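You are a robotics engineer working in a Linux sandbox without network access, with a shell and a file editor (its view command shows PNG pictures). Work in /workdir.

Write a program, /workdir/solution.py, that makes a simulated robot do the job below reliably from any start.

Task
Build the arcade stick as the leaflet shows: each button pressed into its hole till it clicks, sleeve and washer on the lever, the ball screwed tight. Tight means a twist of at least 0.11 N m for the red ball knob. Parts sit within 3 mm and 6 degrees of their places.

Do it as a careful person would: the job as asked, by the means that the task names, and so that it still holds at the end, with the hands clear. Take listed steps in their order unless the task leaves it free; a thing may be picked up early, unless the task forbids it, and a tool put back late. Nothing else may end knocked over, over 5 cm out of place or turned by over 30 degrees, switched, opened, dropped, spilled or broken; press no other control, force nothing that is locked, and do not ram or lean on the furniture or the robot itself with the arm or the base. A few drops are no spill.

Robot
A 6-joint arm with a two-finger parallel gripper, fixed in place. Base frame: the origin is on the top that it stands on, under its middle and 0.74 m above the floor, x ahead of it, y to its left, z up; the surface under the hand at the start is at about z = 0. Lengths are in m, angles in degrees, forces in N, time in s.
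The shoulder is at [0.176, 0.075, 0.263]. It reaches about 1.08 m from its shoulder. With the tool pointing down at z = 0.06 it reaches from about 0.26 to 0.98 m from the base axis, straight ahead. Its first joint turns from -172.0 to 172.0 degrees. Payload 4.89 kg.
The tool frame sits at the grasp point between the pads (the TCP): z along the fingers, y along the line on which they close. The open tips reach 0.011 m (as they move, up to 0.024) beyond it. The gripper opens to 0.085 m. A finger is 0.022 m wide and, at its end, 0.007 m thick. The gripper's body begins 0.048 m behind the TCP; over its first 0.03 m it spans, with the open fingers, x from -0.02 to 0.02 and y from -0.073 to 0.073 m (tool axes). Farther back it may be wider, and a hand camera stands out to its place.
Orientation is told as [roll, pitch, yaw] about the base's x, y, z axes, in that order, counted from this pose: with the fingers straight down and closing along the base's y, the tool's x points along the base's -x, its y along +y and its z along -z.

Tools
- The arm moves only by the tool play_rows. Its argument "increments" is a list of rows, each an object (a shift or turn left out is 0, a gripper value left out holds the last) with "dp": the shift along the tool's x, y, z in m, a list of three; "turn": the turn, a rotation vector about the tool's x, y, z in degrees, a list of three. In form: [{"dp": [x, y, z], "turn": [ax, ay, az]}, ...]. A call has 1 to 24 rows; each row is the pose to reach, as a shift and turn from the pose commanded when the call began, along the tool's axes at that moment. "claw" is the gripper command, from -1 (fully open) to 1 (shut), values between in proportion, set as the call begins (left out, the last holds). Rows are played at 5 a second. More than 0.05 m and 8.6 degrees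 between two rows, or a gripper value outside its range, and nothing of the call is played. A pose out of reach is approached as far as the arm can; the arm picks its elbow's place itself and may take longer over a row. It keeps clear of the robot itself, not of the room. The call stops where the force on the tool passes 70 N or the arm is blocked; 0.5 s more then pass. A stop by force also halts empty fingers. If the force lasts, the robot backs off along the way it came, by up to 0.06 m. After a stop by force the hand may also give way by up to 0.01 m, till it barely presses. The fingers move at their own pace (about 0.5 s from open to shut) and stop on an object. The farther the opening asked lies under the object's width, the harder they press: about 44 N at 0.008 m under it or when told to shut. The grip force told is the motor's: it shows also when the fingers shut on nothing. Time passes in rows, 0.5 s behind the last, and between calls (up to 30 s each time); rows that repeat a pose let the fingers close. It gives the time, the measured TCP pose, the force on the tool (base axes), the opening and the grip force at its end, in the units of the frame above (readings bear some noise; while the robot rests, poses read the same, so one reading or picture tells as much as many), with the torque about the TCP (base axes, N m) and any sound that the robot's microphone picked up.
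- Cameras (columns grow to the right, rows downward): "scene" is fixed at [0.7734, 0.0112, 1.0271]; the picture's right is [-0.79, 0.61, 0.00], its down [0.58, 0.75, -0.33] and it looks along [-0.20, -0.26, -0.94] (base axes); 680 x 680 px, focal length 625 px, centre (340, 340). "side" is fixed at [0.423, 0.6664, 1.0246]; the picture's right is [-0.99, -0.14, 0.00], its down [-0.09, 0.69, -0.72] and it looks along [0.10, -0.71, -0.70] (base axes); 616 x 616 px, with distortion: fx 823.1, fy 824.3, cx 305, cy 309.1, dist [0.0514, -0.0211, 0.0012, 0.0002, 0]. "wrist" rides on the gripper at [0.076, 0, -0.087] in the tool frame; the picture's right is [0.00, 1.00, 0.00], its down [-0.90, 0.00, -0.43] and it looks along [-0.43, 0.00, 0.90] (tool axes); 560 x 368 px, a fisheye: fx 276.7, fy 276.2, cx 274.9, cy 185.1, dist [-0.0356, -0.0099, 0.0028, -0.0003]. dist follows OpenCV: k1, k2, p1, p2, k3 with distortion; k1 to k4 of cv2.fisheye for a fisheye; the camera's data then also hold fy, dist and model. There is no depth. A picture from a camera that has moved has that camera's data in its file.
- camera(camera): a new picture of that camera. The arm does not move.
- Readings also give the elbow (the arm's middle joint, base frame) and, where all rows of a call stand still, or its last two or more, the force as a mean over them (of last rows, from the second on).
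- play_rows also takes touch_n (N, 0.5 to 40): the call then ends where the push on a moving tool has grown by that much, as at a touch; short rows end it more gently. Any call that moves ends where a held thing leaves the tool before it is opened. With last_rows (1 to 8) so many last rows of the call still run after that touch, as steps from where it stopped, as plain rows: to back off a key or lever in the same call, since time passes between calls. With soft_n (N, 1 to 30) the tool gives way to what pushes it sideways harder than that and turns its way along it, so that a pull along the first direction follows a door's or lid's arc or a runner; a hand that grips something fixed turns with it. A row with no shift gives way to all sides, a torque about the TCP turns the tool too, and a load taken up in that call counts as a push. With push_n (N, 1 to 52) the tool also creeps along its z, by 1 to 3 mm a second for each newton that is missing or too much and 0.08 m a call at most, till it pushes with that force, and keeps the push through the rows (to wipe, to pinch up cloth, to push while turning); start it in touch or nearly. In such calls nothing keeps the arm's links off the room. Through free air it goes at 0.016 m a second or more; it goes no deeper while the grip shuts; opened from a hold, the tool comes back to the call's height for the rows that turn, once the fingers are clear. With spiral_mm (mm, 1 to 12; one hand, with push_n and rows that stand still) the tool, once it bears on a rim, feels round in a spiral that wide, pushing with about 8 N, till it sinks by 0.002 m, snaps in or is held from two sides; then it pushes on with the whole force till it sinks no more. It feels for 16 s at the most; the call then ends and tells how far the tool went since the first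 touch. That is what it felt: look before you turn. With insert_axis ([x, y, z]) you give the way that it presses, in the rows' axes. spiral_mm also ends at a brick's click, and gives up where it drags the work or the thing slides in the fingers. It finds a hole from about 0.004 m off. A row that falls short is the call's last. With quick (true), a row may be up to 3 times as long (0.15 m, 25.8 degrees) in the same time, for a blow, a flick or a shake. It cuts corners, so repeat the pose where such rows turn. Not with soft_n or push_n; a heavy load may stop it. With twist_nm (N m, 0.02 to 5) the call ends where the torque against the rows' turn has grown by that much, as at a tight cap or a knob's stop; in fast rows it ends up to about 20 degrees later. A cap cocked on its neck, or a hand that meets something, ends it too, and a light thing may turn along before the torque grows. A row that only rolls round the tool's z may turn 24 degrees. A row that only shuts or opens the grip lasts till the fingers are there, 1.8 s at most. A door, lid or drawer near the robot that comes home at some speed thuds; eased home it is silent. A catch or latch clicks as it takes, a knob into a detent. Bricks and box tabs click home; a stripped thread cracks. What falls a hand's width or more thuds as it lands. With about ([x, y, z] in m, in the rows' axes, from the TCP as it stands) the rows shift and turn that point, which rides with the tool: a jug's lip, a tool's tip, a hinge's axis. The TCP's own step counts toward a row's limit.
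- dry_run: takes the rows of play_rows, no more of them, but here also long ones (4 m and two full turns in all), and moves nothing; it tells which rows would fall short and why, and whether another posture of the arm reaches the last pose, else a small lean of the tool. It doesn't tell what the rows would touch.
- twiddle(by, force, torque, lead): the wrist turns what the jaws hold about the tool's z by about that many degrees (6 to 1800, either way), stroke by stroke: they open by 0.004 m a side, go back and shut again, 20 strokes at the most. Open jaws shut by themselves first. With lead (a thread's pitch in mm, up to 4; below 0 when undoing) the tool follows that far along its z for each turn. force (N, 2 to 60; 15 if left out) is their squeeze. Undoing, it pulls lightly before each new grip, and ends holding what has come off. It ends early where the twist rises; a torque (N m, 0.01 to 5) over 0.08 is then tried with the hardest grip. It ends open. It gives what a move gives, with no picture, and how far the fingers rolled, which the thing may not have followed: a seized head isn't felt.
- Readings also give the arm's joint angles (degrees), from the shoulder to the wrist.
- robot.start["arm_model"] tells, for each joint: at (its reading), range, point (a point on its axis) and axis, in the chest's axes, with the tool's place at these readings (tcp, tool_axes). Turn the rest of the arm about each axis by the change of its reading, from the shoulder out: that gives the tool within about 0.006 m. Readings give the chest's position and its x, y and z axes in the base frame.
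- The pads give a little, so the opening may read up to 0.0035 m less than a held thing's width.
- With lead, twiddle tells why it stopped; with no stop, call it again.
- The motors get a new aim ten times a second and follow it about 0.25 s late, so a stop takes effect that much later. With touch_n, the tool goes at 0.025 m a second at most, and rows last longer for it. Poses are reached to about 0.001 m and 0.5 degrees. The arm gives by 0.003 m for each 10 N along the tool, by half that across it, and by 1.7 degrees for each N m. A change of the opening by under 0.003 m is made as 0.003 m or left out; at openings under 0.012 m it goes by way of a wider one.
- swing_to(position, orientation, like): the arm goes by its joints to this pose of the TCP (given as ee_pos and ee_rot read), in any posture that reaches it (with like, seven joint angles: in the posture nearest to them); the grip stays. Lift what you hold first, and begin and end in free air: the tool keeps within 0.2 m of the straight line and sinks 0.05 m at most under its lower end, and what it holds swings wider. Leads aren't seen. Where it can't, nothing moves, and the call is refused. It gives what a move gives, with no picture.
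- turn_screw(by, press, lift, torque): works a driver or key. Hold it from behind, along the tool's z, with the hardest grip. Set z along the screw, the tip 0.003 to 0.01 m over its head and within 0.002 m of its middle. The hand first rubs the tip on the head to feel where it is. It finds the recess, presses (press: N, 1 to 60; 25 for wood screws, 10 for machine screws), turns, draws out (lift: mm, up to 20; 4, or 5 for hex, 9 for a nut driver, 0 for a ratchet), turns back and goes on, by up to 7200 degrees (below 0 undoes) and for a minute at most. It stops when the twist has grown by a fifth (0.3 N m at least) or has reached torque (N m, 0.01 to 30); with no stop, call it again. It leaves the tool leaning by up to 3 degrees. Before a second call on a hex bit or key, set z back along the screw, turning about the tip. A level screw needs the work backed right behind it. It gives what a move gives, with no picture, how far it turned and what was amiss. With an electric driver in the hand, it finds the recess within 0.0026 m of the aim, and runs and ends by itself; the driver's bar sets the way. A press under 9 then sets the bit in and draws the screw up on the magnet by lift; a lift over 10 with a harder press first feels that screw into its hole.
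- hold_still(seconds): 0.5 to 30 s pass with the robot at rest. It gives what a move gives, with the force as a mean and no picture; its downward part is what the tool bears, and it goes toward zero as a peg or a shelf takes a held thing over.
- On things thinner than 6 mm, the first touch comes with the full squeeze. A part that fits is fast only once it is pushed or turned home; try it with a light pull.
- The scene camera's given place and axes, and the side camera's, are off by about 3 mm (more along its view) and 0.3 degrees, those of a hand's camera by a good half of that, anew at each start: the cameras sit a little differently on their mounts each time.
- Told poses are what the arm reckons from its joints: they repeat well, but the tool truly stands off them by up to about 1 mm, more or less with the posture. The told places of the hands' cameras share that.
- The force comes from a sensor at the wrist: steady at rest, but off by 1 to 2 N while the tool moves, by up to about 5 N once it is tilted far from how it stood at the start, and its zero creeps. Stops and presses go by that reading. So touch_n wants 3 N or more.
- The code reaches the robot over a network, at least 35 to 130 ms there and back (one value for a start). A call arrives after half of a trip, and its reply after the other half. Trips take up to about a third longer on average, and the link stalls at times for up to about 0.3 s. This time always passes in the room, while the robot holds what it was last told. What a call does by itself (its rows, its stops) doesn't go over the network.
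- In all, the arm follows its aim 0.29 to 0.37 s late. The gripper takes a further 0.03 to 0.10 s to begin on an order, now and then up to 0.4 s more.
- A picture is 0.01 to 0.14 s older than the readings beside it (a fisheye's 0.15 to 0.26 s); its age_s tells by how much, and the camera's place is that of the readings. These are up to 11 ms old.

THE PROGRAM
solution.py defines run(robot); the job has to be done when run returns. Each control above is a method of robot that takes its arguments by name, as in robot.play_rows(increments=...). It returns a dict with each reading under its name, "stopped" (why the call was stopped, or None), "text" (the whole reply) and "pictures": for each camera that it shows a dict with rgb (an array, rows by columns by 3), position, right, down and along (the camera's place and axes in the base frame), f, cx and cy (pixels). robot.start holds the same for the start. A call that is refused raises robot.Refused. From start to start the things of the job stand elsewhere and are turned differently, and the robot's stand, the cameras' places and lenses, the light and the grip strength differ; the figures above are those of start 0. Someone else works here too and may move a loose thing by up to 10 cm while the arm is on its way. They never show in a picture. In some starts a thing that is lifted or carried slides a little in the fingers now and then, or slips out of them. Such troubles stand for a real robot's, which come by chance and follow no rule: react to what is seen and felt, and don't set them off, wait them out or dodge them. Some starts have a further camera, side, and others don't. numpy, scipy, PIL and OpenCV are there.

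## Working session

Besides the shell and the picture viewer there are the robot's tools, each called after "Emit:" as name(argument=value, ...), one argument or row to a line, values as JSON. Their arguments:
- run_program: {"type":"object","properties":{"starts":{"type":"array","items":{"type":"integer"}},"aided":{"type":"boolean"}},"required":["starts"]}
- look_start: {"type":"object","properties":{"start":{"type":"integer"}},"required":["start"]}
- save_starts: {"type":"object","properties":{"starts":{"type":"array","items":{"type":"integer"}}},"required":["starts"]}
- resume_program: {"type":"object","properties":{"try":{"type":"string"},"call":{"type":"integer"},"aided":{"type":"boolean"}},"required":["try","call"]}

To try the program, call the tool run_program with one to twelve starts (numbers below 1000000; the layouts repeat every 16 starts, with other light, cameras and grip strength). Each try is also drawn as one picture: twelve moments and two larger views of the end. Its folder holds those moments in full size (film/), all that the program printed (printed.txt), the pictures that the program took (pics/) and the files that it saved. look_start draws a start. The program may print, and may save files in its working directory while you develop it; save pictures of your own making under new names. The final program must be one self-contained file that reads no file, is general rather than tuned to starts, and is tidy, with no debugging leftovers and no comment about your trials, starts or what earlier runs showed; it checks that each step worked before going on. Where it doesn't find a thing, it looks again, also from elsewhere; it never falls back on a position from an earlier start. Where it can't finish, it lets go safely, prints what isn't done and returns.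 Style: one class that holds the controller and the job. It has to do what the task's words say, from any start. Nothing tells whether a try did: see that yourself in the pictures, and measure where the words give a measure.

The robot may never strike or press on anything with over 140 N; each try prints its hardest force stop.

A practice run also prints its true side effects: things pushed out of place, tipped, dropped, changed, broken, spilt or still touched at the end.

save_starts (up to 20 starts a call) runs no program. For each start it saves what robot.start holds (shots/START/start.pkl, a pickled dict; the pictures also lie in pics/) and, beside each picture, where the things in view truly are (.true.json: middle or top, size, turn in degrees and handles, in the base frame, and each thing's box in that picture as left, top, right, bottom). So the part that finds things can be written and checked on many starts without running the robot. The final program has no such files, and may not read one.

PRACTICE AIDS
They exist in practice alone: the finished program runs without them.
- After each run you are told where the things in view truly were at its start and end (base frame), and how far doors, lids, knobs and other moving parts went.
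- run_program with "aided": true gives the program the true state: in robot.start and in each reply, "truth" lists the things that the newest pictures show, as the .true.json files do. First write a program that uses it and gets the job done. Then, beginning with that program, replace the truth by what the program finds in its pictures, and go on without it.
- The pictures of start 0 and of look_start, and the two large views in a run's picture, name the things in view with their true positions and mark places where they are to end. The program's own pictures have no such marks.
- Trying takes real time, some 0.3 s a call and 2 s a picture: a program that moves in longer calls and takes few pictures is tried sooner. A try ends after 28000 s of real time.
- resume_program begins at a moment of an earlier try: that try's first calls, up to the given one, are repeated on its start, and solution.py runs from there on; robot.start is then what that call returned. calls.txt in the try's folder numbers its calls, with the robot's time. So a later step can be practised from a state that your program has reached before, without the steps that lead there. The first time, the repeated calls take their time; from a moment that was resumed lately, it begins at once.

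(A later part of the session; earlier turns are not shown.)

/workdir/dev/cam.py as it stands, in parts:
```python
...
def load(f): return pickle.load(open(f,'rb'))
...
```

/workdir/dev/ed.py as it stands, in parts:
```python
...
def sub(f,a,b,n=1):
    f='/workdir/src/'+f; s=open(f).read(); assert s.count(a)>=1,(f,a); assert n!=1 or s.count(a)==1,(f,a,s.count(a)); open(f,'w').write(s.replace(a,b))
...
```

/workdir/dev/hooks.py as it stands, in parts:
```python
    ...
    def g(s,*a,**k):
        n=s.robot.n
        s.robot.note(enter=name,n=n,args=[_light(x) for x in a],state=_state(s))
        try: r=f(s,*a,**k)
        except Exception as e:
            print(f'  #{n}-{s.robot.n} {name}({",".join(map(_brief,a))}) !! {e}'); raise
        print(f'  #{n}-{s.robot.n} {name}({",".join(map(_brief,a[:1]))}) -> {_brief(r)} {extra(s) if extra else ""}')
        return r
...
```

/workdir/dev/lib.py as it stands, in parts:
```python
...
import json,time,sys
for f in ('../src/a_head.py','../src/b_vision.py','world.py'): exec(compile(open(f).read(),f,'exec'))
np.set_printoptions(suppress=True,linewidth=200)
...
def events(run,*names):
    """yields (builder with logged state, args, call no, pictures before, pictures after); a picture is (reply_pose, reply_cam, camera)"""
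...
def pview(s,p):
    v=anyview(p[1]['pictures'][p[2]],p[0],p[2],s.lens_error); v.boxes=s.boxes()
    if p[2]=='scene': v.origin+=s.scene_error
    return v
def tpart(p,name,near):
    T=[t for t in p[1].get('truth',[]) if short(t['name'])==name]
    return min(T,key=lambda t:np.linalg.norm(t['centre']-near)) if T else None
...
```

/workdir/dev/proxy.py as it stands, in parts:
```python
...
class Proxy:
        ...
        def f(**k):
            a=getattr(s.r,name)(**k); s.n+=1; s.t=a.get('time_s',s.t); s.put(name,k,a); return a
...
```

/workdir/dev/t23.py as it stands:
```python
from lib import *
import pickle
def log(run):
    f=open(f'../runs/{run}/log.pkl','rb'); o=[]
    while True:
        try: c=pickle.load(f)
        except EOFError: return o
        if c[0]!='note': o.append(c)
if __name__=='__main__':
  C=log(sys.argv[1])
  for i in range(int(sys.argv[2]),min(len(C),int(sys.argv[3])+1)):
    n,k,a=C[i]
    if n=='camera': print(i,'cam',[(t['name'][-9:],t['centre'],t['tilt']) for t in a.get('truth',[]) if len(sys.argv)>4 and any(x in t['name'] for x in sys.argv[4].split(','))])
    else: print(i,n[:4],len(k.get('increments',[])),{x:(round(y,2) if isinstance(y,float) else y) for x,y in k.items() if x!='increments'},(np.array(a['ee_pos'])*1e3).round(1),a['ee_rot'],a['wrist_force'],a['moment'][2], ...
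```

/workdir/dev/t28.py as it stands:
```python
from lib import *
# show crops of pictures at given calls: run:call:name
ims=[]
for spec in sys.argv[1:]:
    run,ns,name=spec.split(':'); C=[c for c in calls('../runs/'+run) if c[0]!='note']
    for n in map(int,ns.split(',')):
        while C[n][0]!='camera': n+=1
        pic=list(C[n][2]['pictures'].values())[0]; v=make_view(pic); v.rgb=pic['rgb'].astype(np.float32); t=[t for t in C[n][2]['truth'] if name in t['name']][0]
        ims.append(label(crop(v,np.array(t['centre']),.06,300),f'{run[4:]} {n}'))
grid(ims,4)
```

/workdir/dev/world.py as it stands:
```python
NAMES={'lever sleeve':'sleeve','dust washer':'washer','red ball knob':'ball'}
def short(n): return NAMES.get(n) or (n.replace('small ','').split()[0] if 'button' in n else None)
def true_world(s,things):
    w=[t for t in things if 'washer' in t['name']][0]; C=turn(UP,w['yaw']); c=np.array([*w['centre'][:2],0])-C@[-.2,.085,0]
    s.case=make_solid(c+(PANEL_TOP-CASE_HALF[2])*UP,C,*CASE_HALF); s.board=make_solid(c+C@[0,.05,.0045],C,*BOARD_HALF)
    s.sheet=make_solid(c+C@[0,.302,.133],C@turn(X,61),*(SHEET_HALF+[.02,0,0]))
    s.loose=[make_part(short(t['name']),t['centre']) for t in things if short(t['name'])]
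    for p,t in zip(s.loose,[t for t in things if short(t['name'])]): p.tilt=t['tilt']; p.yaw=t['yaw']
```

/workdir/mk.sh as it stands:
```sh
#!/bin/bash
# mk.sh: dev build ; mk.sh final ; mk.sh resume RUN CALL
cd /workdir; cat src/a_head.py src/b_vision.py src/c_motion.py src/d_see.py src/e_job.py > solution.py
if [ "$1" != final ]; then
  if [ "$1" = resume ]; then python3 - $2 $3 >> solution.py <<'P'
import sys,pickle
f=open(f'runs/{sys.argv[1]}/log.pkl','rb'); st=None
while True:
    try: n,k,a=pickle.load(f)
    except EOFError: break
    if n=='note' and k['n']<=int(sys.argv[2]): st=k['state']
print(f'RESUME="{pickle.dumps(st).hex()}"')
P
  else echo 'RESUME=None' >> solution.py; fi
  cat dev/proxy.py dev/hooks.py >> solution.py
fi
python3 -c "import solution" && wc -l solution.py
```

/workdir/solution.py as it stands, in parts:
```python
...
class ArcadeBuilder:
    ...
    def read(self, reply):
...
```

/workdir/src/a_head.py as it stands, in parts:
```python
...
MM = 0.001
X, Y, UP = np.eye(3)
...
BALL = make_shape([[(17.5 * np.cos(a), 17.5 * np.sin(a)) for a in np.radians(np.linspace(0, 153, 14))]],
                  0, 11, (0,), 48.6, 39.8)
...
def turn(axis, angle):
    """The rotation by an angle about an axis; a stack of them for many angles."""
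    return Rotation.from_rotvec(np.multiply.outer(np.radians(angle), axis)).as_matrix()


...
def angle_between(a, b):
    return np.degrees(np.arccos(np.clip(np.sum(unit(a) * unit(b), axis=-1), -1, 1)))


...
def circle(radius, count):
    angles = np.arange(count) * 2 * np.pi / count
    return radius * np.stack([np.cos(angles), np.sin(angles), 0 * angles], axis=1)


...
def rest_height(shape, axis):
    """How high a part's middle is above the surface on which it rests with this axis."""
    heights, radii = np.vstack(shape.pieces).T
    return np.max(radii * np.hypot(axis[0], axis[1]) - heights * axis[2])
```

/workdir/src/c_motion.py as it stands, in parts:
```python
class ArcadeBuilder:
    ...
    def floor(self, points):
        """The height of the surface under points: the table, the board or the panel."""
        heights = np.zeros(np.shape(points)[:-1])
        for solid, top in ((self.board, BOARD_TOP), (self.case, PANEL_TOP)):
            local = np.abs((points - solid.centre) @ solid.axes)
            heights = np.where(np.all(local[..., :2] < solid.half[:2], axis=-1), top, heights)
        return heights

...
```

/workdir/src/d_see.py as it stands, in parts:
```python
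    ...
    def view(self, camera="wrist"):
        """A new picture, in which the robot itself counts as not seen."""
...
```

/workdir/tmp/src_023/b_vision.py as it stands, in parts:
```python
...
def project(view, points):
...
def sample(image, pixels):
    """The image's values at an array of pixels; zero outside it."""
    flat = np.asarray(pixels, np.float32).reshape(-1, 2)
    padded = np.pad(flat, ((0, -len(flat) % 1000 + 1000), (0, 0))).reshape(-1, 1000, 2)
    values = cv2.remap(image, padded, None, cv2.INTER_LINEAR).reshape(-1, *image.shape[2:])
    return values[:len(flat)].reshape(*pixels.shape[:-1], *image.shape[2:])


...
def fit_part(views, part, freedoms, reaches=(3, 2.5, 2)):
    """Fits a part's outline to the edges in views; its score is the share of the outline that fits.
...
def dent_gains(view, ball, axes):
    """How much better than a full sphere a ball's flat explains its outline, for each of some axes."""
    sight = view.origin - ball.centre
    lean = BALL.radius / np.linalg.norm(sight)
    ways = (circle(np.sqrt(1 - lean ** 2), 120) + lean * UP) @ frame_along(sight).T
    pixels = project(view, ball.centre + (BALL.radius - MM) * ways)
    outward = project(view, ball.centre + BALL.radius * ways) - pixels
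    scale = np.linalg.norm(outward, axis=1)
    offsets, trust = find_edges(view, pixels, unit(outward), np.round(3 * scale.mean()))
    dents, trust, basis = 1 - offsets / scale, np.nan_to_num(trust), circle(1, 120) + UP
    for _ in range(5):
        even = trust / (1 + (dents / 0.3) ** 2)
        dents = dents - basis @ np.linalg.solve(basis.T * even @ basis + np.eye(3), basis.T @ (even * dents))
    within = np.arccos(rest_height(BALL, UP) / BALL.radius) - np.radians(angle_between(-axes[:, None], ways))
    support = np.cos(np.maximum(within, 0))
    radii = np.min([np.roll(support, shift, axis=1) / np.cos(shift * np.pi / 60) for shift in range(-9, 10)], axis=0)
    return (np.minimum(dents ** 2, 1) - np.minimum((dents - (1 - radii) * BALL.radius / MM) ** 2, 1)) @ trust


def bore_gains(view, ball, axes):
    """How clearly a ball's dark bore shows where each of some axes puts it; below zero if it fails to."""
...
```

```bash
cd /workdir/dev; cat > t51.py <<'P'
from lib import *
import glob,os
from multiprocessing import Pool
def small(v,c):
    p=project(v,c).astype(int); x0,y0=max(0,p[0]-60),max(0,p[1]-60)
    v.rgb=v.rgb[y0:y0+120,x0:x0+120].copy(); v.tone=v.tone[y0:y0+120,x0:x0+120].copy(); v.clear=v.clear[y0:y0+120,x0:x0+120].copy(); v.middle=v.middle-[x0,y0]; return v
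def one(run):
    D=[]
    try: ev=list(events(run,'find_flat','pick'))
    except Exception as e: print(run,e); return D
    for (s,a,n,B,A),nx in zip(ev,ev[1:]):
        if s.event!='find_flat' or nx[0].event!='pick': continue
        P=[p for p in B[-2:]+A[:len(nx[3])-len(B)] if p[2]=='wrist']; b=a[0]
        if len(P)>8: continue
        t=tpart(P[0],'ball',b.centre)
        D.append((run,n,[small(pview(s,p),b.centre) for p in P],b,float(s.floor(b.centre)),t['tilt'] if t else -1))
    return D
R=sorted(os.path.basename(r) for r in glob.glob('../runs/01[2-59]_*')+glob.glob('../runs/02[45]_*'))
with Pool(4) as p: D=sum(p.map(one,R,1),[])
pickle.dump(D,open('../tmp/balls.pkl','wb')); print(len(D))
P
time python3 t51.py
cat > t52.py <<'P'
from lib import *
D=pickle.load(open('../tmp/balls.pkl','rb'))
AX = np.vstack([turn(UP, np.arange(0, 360, 6)) @ turn(X, tilt) @ UP for tilt in range(36, 180, 6)])
for run,n,V,b,fl,t in sorted(D,key=lambda d:d[5]):
    b.shape=BALL; f=fit_part(V,b,np.eye(6)[:3]*2*MM)
    d=np.array([dent_gains(v,f,AX) for v in V]); h=np.array([bore_gains(v,f,AX) for v in V]); g=(d+h).sum(0); i=g.argmax()
    raised=(f.centre[2]-fl-rest_height(BALL,UP))/MM; tl=g[i]+10*np.clip(raised-1,-1,.6)
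    if t or tl>-3: print(run[:3],run[9:].ljust(4),str(n).rjust(4),'T%3d'%t,'raised %.1f'%raised,'tilted %.0f'%tl,'t%.0f'%angle_between(AX[i],UP),d[:,i].round(0),h[:,i].round(0))
P
python3 t52.py
```

```text
104
012 2     653 T  0 raised 0.4 tilted -1 t60 [ 0.  0.  7. -0.  0. -2.] [0. 0. 0. 0. 0. 0.]
012 8     638 T  0 raised 0.8 tilted -2 t36 [ 0.  0.  0.  0.  0.  0. -0.] [0. 0. 0. 0. 0. 0. 0.]
012 9     470 T  0 raised 0.7 tilted -3 t72 [0. 0. 1. 0.] [0. 0. 0. 0.]
012 9     530 T  0 raised 1.0 tilted -0 t66 [ 0.  0.  0.  0. -0. -0.  0.] [0. 0. 0. 0. 0. 0. 0.]
014 34    522 T  0 raised 0.5 tilted -2 t72 [-0.  5.  0.  0.  0. -3.] [0. 0. 0. 0. 0. 0.]
014 35    635 T  0 raised 0.6 tilted 1 t72 [0. 5. 0. 0. 0.] [0. 0. 0. 0. 0.]
014 36    622 T  0 raised 0.7 tilted -2 t36 [0. 0. 1. 0.] [0. 0. 0. 0.]
014 42    437 T  0 raised 0.1 tilted 2 t78 [-1.  0. -1. 12.  0.  0.] [0. 0. 0. 0. 0. 0.]
014 43    501 T  0 raised 0.2 tilted 2 t108 [-0.  0. 11. -0.] [0. 0. 0. 0.]
019 48    879 T  0 raised 0.2 tilted 1 t54 [ 0.  0.  1.  0. 11. -3.  0.] [0. 0. 0. 0. 0. 0. 0.]
019 52    850 T  0 raised 0.7 tilted -2 t66 [ 0. -0.  0.  0.  0.  0.  0.] [0. 0. 0. 0. 0. 0. 0.]
019 55    827 T  0 raised 0.4 tilted -3 t54 [0. 3. 0. 0. 0. 0. 0.] [0. 0. 0. 0. 0. 0. 0.]
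019 58    989 T  0 raised -0.0 tilted 3 t72 [ 0.  0. -1. 14.  0.  0.  0.] [0. 0. 0. 0. 0. 0. 0.]
019 58   1031 T  0 raised -0.2 tilted -2 t78 [-2.  0.  0. 10. -0.  0.  0.] [0. 0. 0. 0. 0. 0. 0.]
024 1609  588 T  0 raised 0.6 tilted -3 t108 [ 1.  0.  0. -0.  0.] [0. 0. 0. 0. 0.]
025 1625  464 T  0 raised 1.0 tilted 5 t54 [ 0.  1. -1.  0.  0.  6. -0.] [0. 0. 0. 0. 0. 0. 0.]
025 1625  501 T  0 raised 1.0 tilted 9 t72 [ 0.  0.  0. 10.  0. -0.  0.] [0. 0. 0. 0. 0. 0. 0.]
025 1625  611 T  0 raised 0.8 tilted 0 t66 [0. 0. 0. 2. 0. 0. 0.] [0. 0. 0. 0. 0. 0. 0.]
025 1657  433 T  0 raised 0.8 tilted 2 t54 [ 0.  5.  0.  0.  0. -0.  0.] [0. 0. 0. 0. 0. 0. 0.]
025 1657  468 T  0 raised 0.6 tilted 6 t48 [ 0. -1.  0. 11.  0.  0. -0.] [0. 0. 0. 0. 0. 0. 0.]
012 9     498 T 41 raised 2.1 tilted 17 t42 [0. 4. 0. 0. 0. 0. 7.] [0. 0. 0. 0. 0. 0. 0.]
013 13    368 T 41 raised 1.3 tilted 4 t36 [0. 1. 0. 0.] [0. 0. 0. 0.]
013 13    393 T 41 raised 1.4 tilted 19 t42 [ 0.  2.  0.  0.  0. 13.] [0. 0. 0. 0. 0. 0.]
013 8     482 T 41 raised 1.9 tilted 16 t36 [ 0.  0.  9.  1.  0. -0.  1.] [0. 0. 0. 0. 0. 0. 0.]
013 8     566 T 41 raised 1.7 tilted 34 t42 [ 0.  0. 14. 14.] [0. 0. 0. 0.]
014 36    595 T 41 raised 2.0 tilted 22 t36 [ 0.  0. 13.  3.] [0. 0. 0. 0.]
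014 41    526 T 41 raised 1.6 tilted 14 t36 [0. 2. 2. 0. 0. 0. 4.] [0. 0. 0. 0. 0. 0. 0.]
014 41    609 T 41 raised 1.7 tilted 18 t48 [ 0.  0.  0. 12.] [0. 0. 0. 0.]
014 41    864 T 41 raised 1.4 tilted 17 t42 [0. 2. 9. 0. 0. 0. 2.] [0. 0. 0. 0. 0. 0. 0.]
014 41    898 T 41 raised 1.4 tilted 17 t42 [0. 1. 8. 0. 0. 2. 1.] [0. 0. 0. 0. 0. 0. 0.]
014 41    990 T 41 raised 1.4 tilted 18 t42 [ 0.  0.  0. 14.] [0. 0. 0. 0.]
015 49    975 T 41 raised 1.4 tilted 30 t42 [ 0.  0. 12.  0. 14.] [0. 0. 0. 0. 0.]
025 1625  537 T 41 raised 2.2 tilted 14 t84 [ 0.  0.  9. -1.  0.  0.  0.] [0. 0. 0. 0. 0. 0. 0.]
012 8     506 T 58 raised 1.9 tilted 25 t54 [ 0.  9. 10.  0.] [0. 0. 0. 0.]
012 8     532 T 58 raised 1.8 tilted 14 t54 [0. 0. 0. 5. 2. 0. 0.] [0. 0. 0. 0. 0. 0. 0.]
014 36    511 T 58 raised 1.7 tilted 14 t54 [ 0.  8. -0.  0.  0.  0.  0.] [0. 0. 0. 0. 0. 0. 0.]
014 43    527 T 58 raised 1.4 tilted 25 t60 [ 0.  9. 11.  0.] [0. 0. 0. 0.]
014 47    497 T 58 raised 1.4 tilted 25 t60 [ 0. 11. 10.  0.] [0. 0. 0. 0.]
012 8     606 T 59 raised 1.8 tilted 19 t54 [ 0.  2.  0.  0. 11.  0.  0.] [0. 0. 0. 0. 0. 0. 0.]
012 8     481 T 62 raised 2.3 tilted 17 t66 [ 0. 11.  0.  0.] [0. 0. 0. 0.]
013 8     278 T 62 raised 1.9 tilted 17 t60 [0. 4. 0. 0. 0. 7.] [0. 0. 0. 0. 0. 0.]
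014 40    520 T 62 raised 1.9 tilted 19 t66 [ 0. 13.  0.  0.] [0. 0. 0. 0.]
025 1625  574 T 64 raised 2.3 tilted 17 t66 [ 0.  0. -0.  0. -1.  0. 12.] [0. 0. 0. 0. 0. 0. 0.]
013 21    428 T 82 raised 2.1 tilted 32 t84 [3. 0. 0. 0. 0. 0. 0.] [ 0.  0. 10. 15.  0.  0. -2.]
013 21    517 T 82 raised 2.0 tilted 26 t84 [ 4.  0.  3.  0.  0. -0.  0.] [ 0.  0.  0. 12.  0.  0.  0.]
013 8     351 T 82 raised 2.5 tilted 16 t84 [-2.  0.  0.  0. -0.  1.  0.] [0. 0. 0. 8. 2. 0. 1.]
013 8     411 T 82 raised 2.4 tilted 52 t84 [ 1.  0.  0. -2. 11.  0.  0.] [ 0.  0. 10.  0.  0.  0. 26.]
013 13    291 T122 raised 1.0 tilted 107 t120 [-0.  0.  0.  0.  0.  2.  0.] [ 4. 40. 23.  0.  0.  0. 37.]
013 21    326 T122 raised 1.3 tilted 82 t126 [-0.  0.  0.  4.  0.  0.  0.] [ 6. 30.  0.  0.  6.  0. 33.]
014 41    673 T122 raised 1.2 tilted 93 t126 [-0.  0. -0.  0.  0.  0.  0.] [ 6. 36.  0.  0.  0. 42.  7.]
014 41    758 T122 raised 1.1 tilted 87 t120 [ 0.  0. -0.  0.  0.  1.  0.] [27.  0.  5. 12. 39.  0.  0.]
013 13    257 T123 raised 1.6 tilted 38 t126 [-0.  7.  0. -0.  0.  0. -3.] [ 6.  0. 27.  0.  0. -5.  0.]
013 13    335 T123 raised 1.7 tilted 62 t126 [0. 0. 0. 0. 0. 3.] [ 8.  5. 35.  4.  0.  0.]
013 21    289 T123 raised 1.3 tilted 18 t126 [1. 0. 0. 0. 0. 0. 0.] [ 0.  0.  0.  0. 14.  0.  0.]
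013 8     456 T123 raised 2.0 tilted 69 t126 [ 0.  0.  0. 13.] [ 2. 29. 18.  0.]
014 41    830 T123 raised 1.7 tilted 48 t126 [-0.  0. 13.  0.] [ 1. 28.  0.  0.]
015 49    950 T123 raised 1.9 tilted 30 t120 [ 0.  0. -0.  1.] [19.  0.  4.  0.]
013 21    370 T148 raised 1.9 tilted 114 t150 [ 0.  3. -0.  0.  2.  0. 15.] [30.  0.  1. 35.  0. 22.  0.]
013 21    401 T148 raised 1.8 tilted 86 t150 [ 0.  3. -0.  0.  4.] [31.  0.  9. 33.  0.]
013 8     386 T148 raised 2.4 tilted 61 t144 [ 0.  0. 10.  0.] [20.  0.  0. 24.]
014 47    470 T148 raised 2.0 tilted 104 t144 [ 0.  0.  0. 10.] [32. 20. 35.  0.]
015 49    926 T148 raised 2.1 tilted 103 t150 [0. 0. 0. 0.] [34. 29. 25.  9.]
real	0m52.426s
user	1m25.082s
sys	0m7.873s
```

```bash
cd /workdir/dev; cp -r ../src ../tmp/src_025; python3 - <<'P'
from ed import *
sub('b_vision.py','''    dents, trust, basis = 1 - offsets / scale, np.nan_to_num(trust), circle(1, 120) + UP
''','''    glare = sample(view.tone, pixels + 0.3 * outward)[:, 2] - sample(view.tone, pixels + 3 * outward)[:, 2]
    dents, trust, basis = 1 - offsets / scale, np.nan_to_num(trust) * (glare < 0.1), circle(1, 120) + UP
''')
P
python3 t52.py | cut -c1-100
```

```text
012 8     638 T  0 raised 0.8 tilted -2 t36 [ 0.  0.  0.  0.  0.  0. -0.] [0. 0. 0. 0. 0. 0. 0.]
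012 9     470 T  0 raised 0.7 tilted -3 t60 [ 0. -0.  1.  0.] [0. 0. 0. 0.]
012 9     530 T  0 raised 1.0 tilted -0 t66 [ 0.  0.  0.  0. -0. -0.  0.] [0. 0. 0. 0. 0. 0. 0.]
014 35    635 T  0 raised 0.6 tilted 1 t60 [0. 5. 0. 0. 0.] [0. 0. 0. 0. 0.]
019 48    879 T  0 raised 0.2 tilted -1 t114 [0. 7. 0. 0. 0. 0. 0.] [0. 0. 0. 0. 0. 0. 0.]
019 52    850 T  0 raised 0.7 tilted -2 t66 [ 0. -0.  0.  0.  0.  0.  0.] [0. 0. 0. 0. 0. 0. 0.]
019 55    827 T  0 raised 0.4 tilted -2 t54 [0. 4. 0. 0. 0. 0. 0.] [0. 0. 0. 0. 0. 0. 0.]
025 1625  464 T  0 raised 1.0 tilted 4 t54 [ 0.  0. -1.  0.  0.  5. -0.] [0. 0. 0. 0. 0. 0. 0.]
025 1625  501 T  0 raised 1.0 tilted 2 t66 [ 0.  1. -0.  1.  0.  0.  0.] [0. 0. 0. 0. 0. 0. 0.]
025 1625  611 T  0 raised 0.8 tilted -1 t66 [ 0. -0.  0.  1.  0.  0.  0.] [0. 0. 0. 0. 0. 0. 0.]
025 1657  433 T  0 raised 0.8 tilted 1 t48 [ 0.  4.  0.  0.  0. -2.  0.] [0. 0. 0. 0. 0. 0. 0.]
025 1657  468 T  0 raised 0.6 tilted -2 t60 [ 0.  0. -0.  0.  1.  1.  0.] [0. 0. 0. 0. 0. 0. 0.]
012 9     498 T 41 raised 2.1 tilted 17 t42 [0. 4. 0. 0. 0. 0. 7.] [0. 0. 0. 0. 0. 0. 0.]
013 13    368 T 41 raised 1.3 tilted 4 t36 [0. 2. 0. 0.] [0. 0. 0. 0.]
013 13    393 T 41 raised 1.4 tilted 19 t42 [ 0.  1.  0.  0.  0. 14.] [0. 0. 0. 0. 0. 0.]
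013 8     482 T 41 raised 1.9 tilted 16 t42 [ 0.  0. 10. -1.  0. -1.  1.] [0. 0. 0. 0. 0. 0. 0.]
013 8     566 T 41 raised 1.7 tilted 34 t42 [ 0.  0. 14. 14.] [0. 0. 0. 0.]
014 36    595 T 41 raised 2.0 tilted 22 t36 [ 0.  0. 13.  3.] [0. 0. 0. 0.]
014 41    526 T 41 raised 1.6 tilted 13 t36 [0. 2. 3. 0. 0. 0. 3.] [0. 0. 0. 0. 0. 0. 0.]
014 41    609 T 41 raised 1.7 tilted 17 t48 [ 0.  0.  0. 11.] [0. 0. 0. 0.]
014 41    864 T 41 raised 1.4 tilted 16 t42 [0. 1. 9. 0. 0. 0. 1.] [0. 0. 0. 0. 0. 0. 0.]
014 41    898 T 41 raised 1.4 tilted 15 t42 [0. 0. 8. 0. 0. 1. 1.] [0. 0. 0. 0. 0. 0. 0.]
014 41    990 T 41 raised 1.4 tilted 18 t42 [ 0.  0.  0. 13.] [0. 0. 0. 0.]
015 49    975 T 41 raised 1.4 tilted 30 t42 [ 0.  0. 12.  0. 14.] [0. 0. 0. 0. 0.]
025 1625  537 T 41 raised 2.2 tilted 14 t42 [0. 0. 0. 7. 0. 0. 0.] [0. 0. 0. 0. 0. 0. 0.]
012 8     506 T 58 raised 1.9 tilted 25 t54 [ 0.  9. 10.  0.] [0. 0. 0. 0.]
012 8     532 T 58 raised 1.8 tilted 14 t54 [0. 0. 0. 6. 2. 0. 0.] [0. 0. 0. 0. 0. 0. 0.]
014 36    511 T 58 raised 1.7 tilted 15 t54 [0. 8. 0. 0. 0. 0. 0.] [0. 0. 0. 0. 0. 0. 0.]
014 43    527 T 58 raised 1.4 tilted 21 t60 [ 0.  6. 11.  0.] [0. 0. 0. 0.]
014 47    497 T 58 raised 1.4 tilted 23 t60 [ 0.  9. 10.  0.] [0. 0. 0. 0.]
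012 8     606 T 59 raised 1.8 tilted 20 t54 [ 0.  3.  0.  0. 11.  0.  0.] [0. 0. 0. 0. 0. 0. 0.]
012 8     481 T 62 raised 2.3 tilted 17 t66 [ 0. 11.  0.  0.] [0. 0. 0. 0.]
013 8     278 T 62 raised 1.9 tilted 17 t60 [0. 4. 0. 0. 0. 6.] [0. 0. 0. 0. 0. 0.]
014 40    520 T 62 raised 1.9 tilted 19 t66 [ 0. 13.  0.  0.] [0. 0. 0. 0.]
025 1625  574 T 64 raised 2.3 tilted 14 t66 [ 0.  0. -0.  0. -1.  0.  9.] [0. 0. 0. 0. 0. 0. 0.]
013 21    428 T 82 raised 2.1 tilted 30 t84 [1. 0. 0. 0. 0. 0. 0.] [ 0.  0. 10. 15.  0.  0. -2.]
013 21    517 T 82 raised 2.0 tilted 22 t84 [ 4.  0. -0.  0.  0. -0.  0.] [ 0.  0.  0. 12.  0.  0.  
013 8     351 T 82 raised 2.5 tilted 16 t84 [-2.  0.  0.  0. -0.  1.  0.] [0. 0. 0. 8. 2. 0. 1.]
013 8     411 T 82 raised 2.4 tilted 52 t84 [ 1.  0.  0. -2. 11.  0.  0.] [ 0.  0. 10.  0.  0.  0. 2
013 13    291 T122 raised 1.0 tilted 108 t120 [-0.  0.  0.  0.  0.  3.  0.] [ 4. 40. 23.  0.  0.  0.
013 21    326 T122 raised 1.3 tilted 81 t126 [-0.  0.  0.  4.  0.  0.  0.] [ 6. 30.  0.  0.  6.  0. 
014 41    673 T122 raised 1.2 tilted 92 t126 [-0.  0. -1.  0.  0.  0.  0.] [ 6. 36.  0.  0.  0. 42. 
014 41    758 T122 raised 1.1 tilted 86 t120 [ 0.  0. -0.  0.  0.  1.  0.] [27.  0.  5. 12. 39.  0. 
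013 13    257 T123 raised 1.6 tilted 38 t126 [-0.  6.  0. -0.  0.  0. -3.] [ 6.  0. 27.  0.  0. -5. 
013 13    335 T123 raised 1.7 tilted 59 t126 [0. 0. 0. 0. 0. 0.] [ 8. 12. 32.  0.  0.  0.]
013 21    289 T123 raised 1.3 tilted 18 t126 [ 1.  0. -0. -0.  0.  0.  0.] [ 0.  0.  0.  0. 14.  0. 
013 8     456 T123 raised 2.0 tilted 69 t126 [ 0.  0.  0. 13.] [ 2. 29. 18.  0.]
014 41    830 T123 raised 1.7 tilted 48 t126 [-0.  0. 13.  0.] [ 1. 28.  0.  0.]
015 49    950 T123 raised 1.9 tilted 29 t120 [ 0.  0. -0.  1.] [19.  0.  4.  0.]
013 21    370 T148 raised 1.9 tilted 99 t150 [0. 0. 0. 0. 0. 0. 6.] [32.  0.  0. 33.  0. 22.  0.]
013 21    401 T148 raised 1.8 tilted 80 t150 [0. 0. 0. 0. 0.] [31.  0.  9. 33.  0.]
013 8     386 T148 raised 2.4 tilted 55 t144 [ 0. -0.  5.  0.] [20.  0.  0. 24.]
014 47    470 T148 raised 2.0 tilted 102 t144 [0. 0. 0. 8.] [36. 19. 33.  0.]
015 49    926 T148 raised 2.1 tilted 103 t150 [0. 0. 0. 0.] [34. 29. 25.  9.]
```

```bash
cd /workdir/dev; python3 t23.py 025_start1623 276 338 green | cut -c1-200
```

```text
276 play 2 {} [850.8 -17.7  62.7] [0.1, 0.1, 105.0] [-0.6, -0.4, 0.4] -0.02 0.0449  
277 play 1 {} [851.3 -19.   62.5] [0.1, 0.1, 105.0] [-0.6, -0.1, 0.4] -0.01 0.0449  
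278 play 1 {} [851.  -17.9  61.4] [0.1, 0.1, 105.0] [-0.3, -0.4, 0.6] -0.03 0.0449  
279 play 6 {'touch_n': 6} [850.9 -17.9  40.3] [0.1, 0.1, 105.0] [-0.1, -0.2, -0.2] -0.02 0.0449  
280 play 1 {'claw': 0.35} [851.2 -18.6  40.3] [-0.3, -0.3, 105.0] [-0.8, 0.2, 0.2] -0.03 0.0331  
281 play 6 {} [851.1 -17.7  80.8] [-0.3, -0.3, 105.0] [-0.4, -0.7, -0.2] -0.02 0.0331  
282 cam [('de button', [0.489, -0.223, 0.058], 0), ('de button', [0.852, -0.019, 0.057], 0)]
283 play 20 {} [ 573.1 -188.   170.5] [-0.4, -0.2, 59.7] [-0.4, 0.2, 0.0] -0.04 0.0331  
284 play 3 {} [ 573.5 -188.3  136.5] [-0.4, -0.2, 59.7] [0.0, 0.3, 0.1] 0.0 0.0331  
285 cam [('de button', [0.489, -0.223, 0.058], 0), ('de button', [0.573, -0.189, 0.112], 0)]
286 play 20 {} [ 571.6 -188.1  136.4] [-0.5, -0.3, -75.2] [-0.3, -0.4, -0.5] -0.02 0.0331  
287 play 1 {} [ 571.6 -188.1  136.3] [-0.5, -0.3, -75.2] [-0.4, -0.3, -0.3] -0.02 0.0331  
288 cam [('de button', [0.489, -0.223, 0.058], 0), ('de button', [0.571, -0.187, 0.112], 0)]
289 play 6 {'touch_n': 8} [ 573.1 -187.9  111.1] [-0.5, -0.3, -75.2] [-0.4, -0.2, 0.1] -0.01 0.0331  
290 play 1 {} [ 572.4 -188.9  110.8] [-0.5, -0.3, -75.2] [-0.8, 0.0, -0.3] -0.02 0.0331  
291 play 1 {} [ 572.7 -187.9  110.7] [-0.2, -0.6, -75.7] [-0.2, 0.0, -0.1] -0.02 0.0331  
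292 play 1 {} [ 574.  -188.6  111. ] [-0.1, 0.1, -75.2] [-0.7, -0.1, -0.4] -0.02 0.0331  
293 play 1 {} [ 572.2 -189.   110.8] [-0.2, -0.6, -75.2] [-0.7, -0.1, -0.2] -0.01 0.0331  
294 play 6 {'touch_n': 4} [ 572.2 -188.8  101.8] [-0.2, -0.6, -75.2] [-0.1, 0.2, 0.0] -0.03 0.0331  
295 play 1 {'touch_n': 5} [ 572.5 -189.1  101.1] [-0.1, -0.7, -75.2] [0.9, -0.3, 1.4] -0.02 0.0331  
296 play 1 {'claw': 0.1} [ 571.6 -188.5  100.1] [-0.5, -0.3, -75.2] [-0.1, -0.1, 0.4] -0.01 0.0379  
297 play 3 {} [ 571.7 -188.6  130.6] [-0.5, -0.3, -75.2] [-0.5, -0.4, -0.6] -0.04 0.0379  
298 play 2 {} [ 573.4 -188.2  115.9] [0.3, -0.3, -75.2] [-0.3, -0.4, 0.0] -0.01 0.0379  
299 play 1 {'claw': 1.0} [ 573.4 -188.2  115.8] [0.3, -0.3, -75.2] [-0.3, -0.1, 0.0] -0.01 0.0  
300 play 3 {'touch_n': 8} [ 573.7 -188.4  111.8] [0.3, -0.3, -75.2] [-0.3, 0.0, 0.8] -0.01 0.0  stopped in row 3: the force on the tool changed by as much as was aske
301 hold 0 {'seconds': 0.5} [ 573.7 -188.4  111.8] [0.3, -0.3, -75.2] [-0.4, -0.4, 0.4] -0.01 0.0  
302 play 8 {'touch_n': 7} [ 573.3 -188.3  151.2] [0.3, -0.3, -75.2] [-0.1, 0.1, 0.0] -0.04 0.0  
303 play 4 {'claw': -0.41} [ 584.1 -188.   144.3] [-7.0, -11.8, -59.2] [-0.9, -0.7, -0.6] 0.0 0.0604  
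304 cam [('de button', [0.489, -0.223, 0.058], 0), ('de button', [0.574, -0.191, 0.071], 14)]
305 play 19 {'claw': -0.41} [ 570.6 -184.5  144.1] [-3.7, -13.2, 60.4] [0.2, 0.3, -0.6] -0.04 0.0604  
306 cam [('de button', [0.489, -0.223, 0.058], 0), ('de button', [0.574, -0.191, 0.071], 14)]
307 cam [('de button', [0.489, -0.223, 0.058], 0), ('de button', [0.574, -0.191, 0.071], 14)]
308 play 3 {'claw': -0.41} [ 602.4 -141.7  171.7] [0.1, 0.1, 60.0] [-0.3, -0.3, -0.4] -0.02 0.0604  
309 cam [('de button', [0.489, -0.223, 0.058], 0), ('de button', [0.574, -0.191, 0.071], 14)]
310 play 20 {'claw': -0.41} [ 576.9 -172.2  153.5] [-6.2, -24.7, -75.1] [-0.9, -0.7, -0.8] 0.04 0.0604  
311 play 3 {'claw': -0.41} [ 574.  -174.4  155. ] [-0.1, -28.0, -89.9] [-1.0, -1.2, -0.9] 0.07 0.0604  
312 cam [('de button', [0.489, -0.223, 0.058], 0), ('de button', [0.574, -0.191, 0.071], 14)]
313 play 9 {'claw': np.float64(-0.05)} [ 567.5 -186.4  134.3] [0.5, -0.1, -45.0] [0.0, -0.1, -0.4] -0.01 0.0444  
314 cam [('de button', [0.489, -0.223, 0.058], 0), ('de button', [0.574, -0.191, 0.071], 14)]
315 play 2 {} [ 567.1 -185.3  120. ] [0.4, -0.1, -45.0] [-0.5, -0.5, -0.1] -0.02 0.0444  
316 play 6 {'touch_n': 6} [ 567.5 -185.3   97.7] [0.4, -0.1, -45.0] [0.2, -0.3, 0.1] -0.03 0.0444  
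317 play 1 {'claw': 0.35} [ 567.3 -185.4   97.9] [0.4, -0.2, -44.9] [0.0, -0.3, 0.1] -0.01 0.034  
318 play 6 {} [ 567.1 -185.2  138.7] [0.4, -0.2, -44.9] [-0.1, 0.3, -0.7] -0.04 0.034  
319 cam [('de button', [0.489, -0.223, 0.058], 0), ('de button', [0.574, -0.19, 0.111], 12)]
320 play 2 {} [ 566.7 -182.5  137.7] [0.4, -0.2, -45.5] [-0.1, -0.1, -0.4] -0.04 0.034  
321 cam [('de button', [0.489, -0.223, 0.058], 0), ('de button', [0.573, -0.187, 0.11], 12)]
322 play 6 {'touch_n': 8} [ 567.1 -183.   112.9] [0.4, -0.1, -45.4] [0.3, -0.4, -0.3] -0.02 0.034  
323 play 1 {} [ 567.7 -182.2  113. ] [0.4, -0.2, -45.4] [0.0, -0.6, -0.7] -0.03 0.034  
324 play 1 {} [ 567.7 -182.1  112.9] [0.4, -0.1, -44.9] [0.1, -0.4, -0.3] -0.03 0.034  
325 play 1 {} [ 567.2 -182.8  112.6] [0.4, -0.1, -44.9] [-0.1, -0.5, -0.9] -0.04 0.034  
326 play 1 {} [ 566.6 -182.5  113.5] [0.4, -0.2, -45.5] [0.0, -0.4, -0.5] -0.03 0.034  
327 play 6 {'touch_n': 4} [ 567.  -182.5  105.1] [0.4, -0.1, -45.4] [-0.6, -0.4, 2.5] -0.01 0.034  
328 play 4 {'touch_n': 5} [ 567.4 -183.6  104.4] [0.3, -0.5, -45.5] [-0.6, -2.7, 2.4] -0.05 0.034  stopped in row 4: the force on the tool changed by as much as was aske
329 play 1 {'claw': 0.08} [ 567.  -182.2  103.9] [0.3, -0.5, -45.5] [0.0, 0.0, 0.0] -0.02 0.0391  
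330 play 3 {} [ 566.8 -182.   133.9] [0.3, -0.5, -45.5] [-0.2, 0.2, -0.3] -0.04 0.0391  
331 play 2 {} [ 572.7 -187.9  115.9] [0.2, 0.0, -45.6] [-0.7, -0.1, -0.2] 0.0 0.0391  
332 play 1 {'claw': 1.0} [ 572.7 -187.9  115.8] [0.2, 0.0, -45.6] [-0.7, -0.4, -0.2] 0.0 0.0  
333 play 3 {'touch_n': 8} [ 573.1 -187.9  101.7] [0.2, 0.0, -45.6] [-0.7, 0.2, 0.2] -0.03 0.0  
334 play 4 {} [ 573.2 -188.    99. ] [0.2, 0.0, -45.6] [-0.9, 0.2, 4.0] -0.02 0.0  
335 play 2 {} [ 573.2 -188.    98.9] [0.2, -0.2, -45.6] [-0.3, 0.1, 9.0] -0.02 0.0  
336 play 2 {} [ 573.5 -188.3   98.8] [0.3, -0.2, -45.6] [-1.1, 0.8, 16.0] -0.02 0.0  
337 play 2 {} [ 573.5 -188.2   97.7] [0.3, -0.1, -45.5] [-3.2, 2.4, 20.1] -0.03 0.0 snap 
338 play 3 {} [ 572.8 -187.4  117.9] [0.2, 0.0, -45.6] [0.1, 0.0, -0.3] -0.02 0.0  
```

```bash
cd /workdir/dev; python3 t23.py 025_start1639 418 432 sleeve | cut -c1-200; python3 t28.py 025_start1639:420,427:sleeve 025_start1607:438:sleeve 025_start1623:454:sleeve
```

```text
418 cam [('er sleeve', [0.794, -0.422, 0.007], 90)]
419 play 15 {'claw': np.float64(0.41)} [ 793.9 -386.9   56.8] [1.0, -39.1, -90.1] [-0.3, -0.8, 5.2] 0.07 0.0248  
420 cam [('er sleeve', [0.794, -0.422, 0.007], 90)]
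421 play 2 {} [ 794.5 -394.3   46.5] [1.1, -39.0, -90.1] [0.1, -0.6, 4.8] 0.01 0.0248  
422 play 1 {} [ 793.2 -394.2   46.3] [1.1, -39.0, -90.1] [-0.3, -1.0, 4.8] 0.05 0.0248  
423 play 1 {} [ 794.3 -394.2   46.3] [0.5, -38.8, -89.7] [-0.5, -0.7, 4.8] 0.06 0.0248  
424 play 6 {'touch_n': 6} [ 794.1 -408.4   29.6] [0.5, -38.8, -89.7] [-0.1, 0.0, 4.9] 0.03 0.0248  
425 play 1 {'claw': 0.81} [ 794.1 -408.3   29.8] [0.2, -39.2, -89.5] [-0.3, -0.8, 5.7] 0.05 0.0144  
426 play 6 {} [ 794.3 -391.3   65.2] [0.2, -39.2, -89.5] [-0.6, -0.5, 4.7] 0.05 0.0144  
427 cam [('er sleeve', [0.795, -0.405, 0.042], 90)]
428 play 20 {} [ 824.3 -157.9  111. ] [0.0, 0.2, -60.0] [0.6, -0.2, -1.0] 0.01 0.0076  stopped in row 20: the held thing left the tool; the commanded pose is
429 hold 0 {'seconds': 0.5} [ 824.3 -158.1  111.1] [0.0, 0.2, -60.0] [0.5, -0.1, -0.5] 0.0 0.0076  
430 play 8 {'touch_n': 7} [ 824.1 -157.7  151.1] [0.1, 0.1, -60.0] [0.5, 0.1, -0.8] -0.01 0.0076  
431 cam [('er sleeve', [0.828, -0.18, 0.016], 90)]
432 play 4 {'claw': -0.41} [ 843.7 -192.1  225.8] [0.0, 0.2, -60.0] [0.3, 0.3, -0.2] 0.0 0.0605  
```

View /workdir/tmp/a.png

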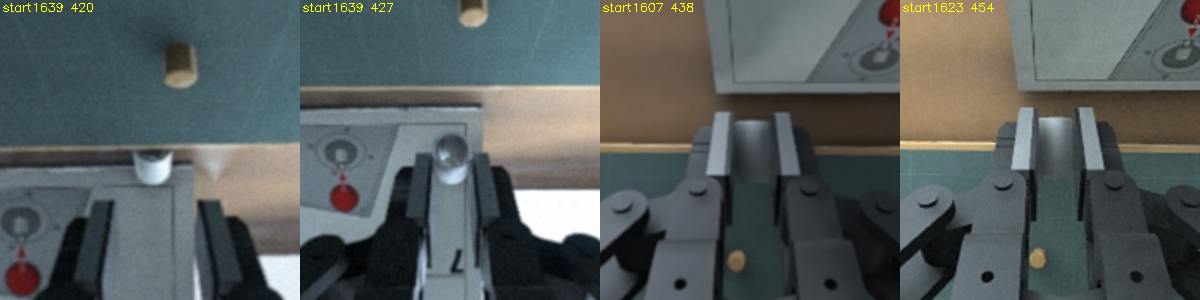

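```bash
cd /workdir; ./mk.sh final; awk 'length>120{print FILENAME": "FNR": "length}' solution.py; python3 -m pyflakes solution.py 2>&1 | head; python3 - <<'P'
import ast,re
s=open('solution.py').read(); t=ast.parse(s)
names=set()
for n in ast.walk(t):
    if isinstance(n,(ast.FunctionDef,)): names.add(n.name)
    if isinstance(n,ast.Name) and isinstance(n.ctx,ast.Store): names.add(n.id)
    if isinstance(n,ast.Attribute) and isinstance(n.ctx,ast.Store): names.add(n.attr)
    if isinstance(n,ast.alias): names.add(n.asname or n.name)
print('used once:',[n for n in names if len(re.findall(r'\b'+n+r'\b',s))<2])
for f in ast.walk(t):
    if isinstance(f,ast.FunctionDef):
        st={n.id for n in ast.walk(f) if isinstance(n,ast.Name) and isinstance(n.ctx,ast.Store)}|{a.arg for a in f.args.args}
        ld={n.id for n in ast.walk(f) if isinstance(n,ast.Name) and isinstance(n.ctx,ast.Load)}
        u=st-ld-{'_','self'}
        if u: print(f.name,u)
print([c.name for c in ast.walk(t) if isinstance(c,ast.ClassDef)])
P
grep -n "print(\|open(\|truth\|pickle" solution.py; grep -n "#" solution.py | cut -c1-150
```

```text
1541 solution.py
python3.13: No module named pyflakes
used once: ['run', '__init__']
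['ArcadeBuilder']
1100:                print(f"One look is left out: {trouble}.")
1197:                    print(f"One look is left out: {trouble}.")
1526:                print(f"{task}: {trouble}.")
1537:        print("Not done: " + ", ".join(left) + "." if left else "The arcade stick is built.")
21:# The kit. Places are told from the middle of the panel, with y towards the leaflet.
33:TIGHT = 0.2  # N m, well over the 0.11 that the task asks for
34:HARDEST_PRESS = 56  # N
36:SLEEVE_SNAG = 22 * MM  # the height of the lever's shoulder, on which the sleeve may hang
48:# Told from the board's middle: its pegs, and the walls beside and behind the table.
81:KIN = {**{name: name for name in SHAPES}, "ball": "red", "sleeve": "white"}  # alike from afar
87:# Middle hue, half width of the hues and least saturation.
92:# The arm, its stand and its hand.
101:# Where the pads may take a part: how far behind their tips, and how far beside their middle.
103:# How much wider than a part the fingers open, and how far they keep from other things.
105:BERTHS = (0.022, 0.008)  # kept from all things on the way: as a rule, and at the least
140:# ---------------------------------------------------------------- the arm's geometry
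246:# ---------------------------------------------------------------- pictures
640:        self.done = 0  # steps of the leaflet
642:        self.load = None  # the held part, in tool axes
646:    # ------------------------------------------------------------ what is in the way
726:    # ------------------------------------------------------------ moving
957:        if lying.any():  # there has to be room for the leaning grasp that stands it up
969:    # ------------------------------------------------------------ seeing
1209:        with suppress(RuntimeError):  # a part that lies askew may cover the case's marks
1220:    # ------------------------------------------------------------ handling the parts
1389:    # ------------------------------------------------------------ the job
```

```bash
cd /workdir; cp solution.py tmp/final_026.py; cp -r src tmp/src_026
```

```text
(no output)
```

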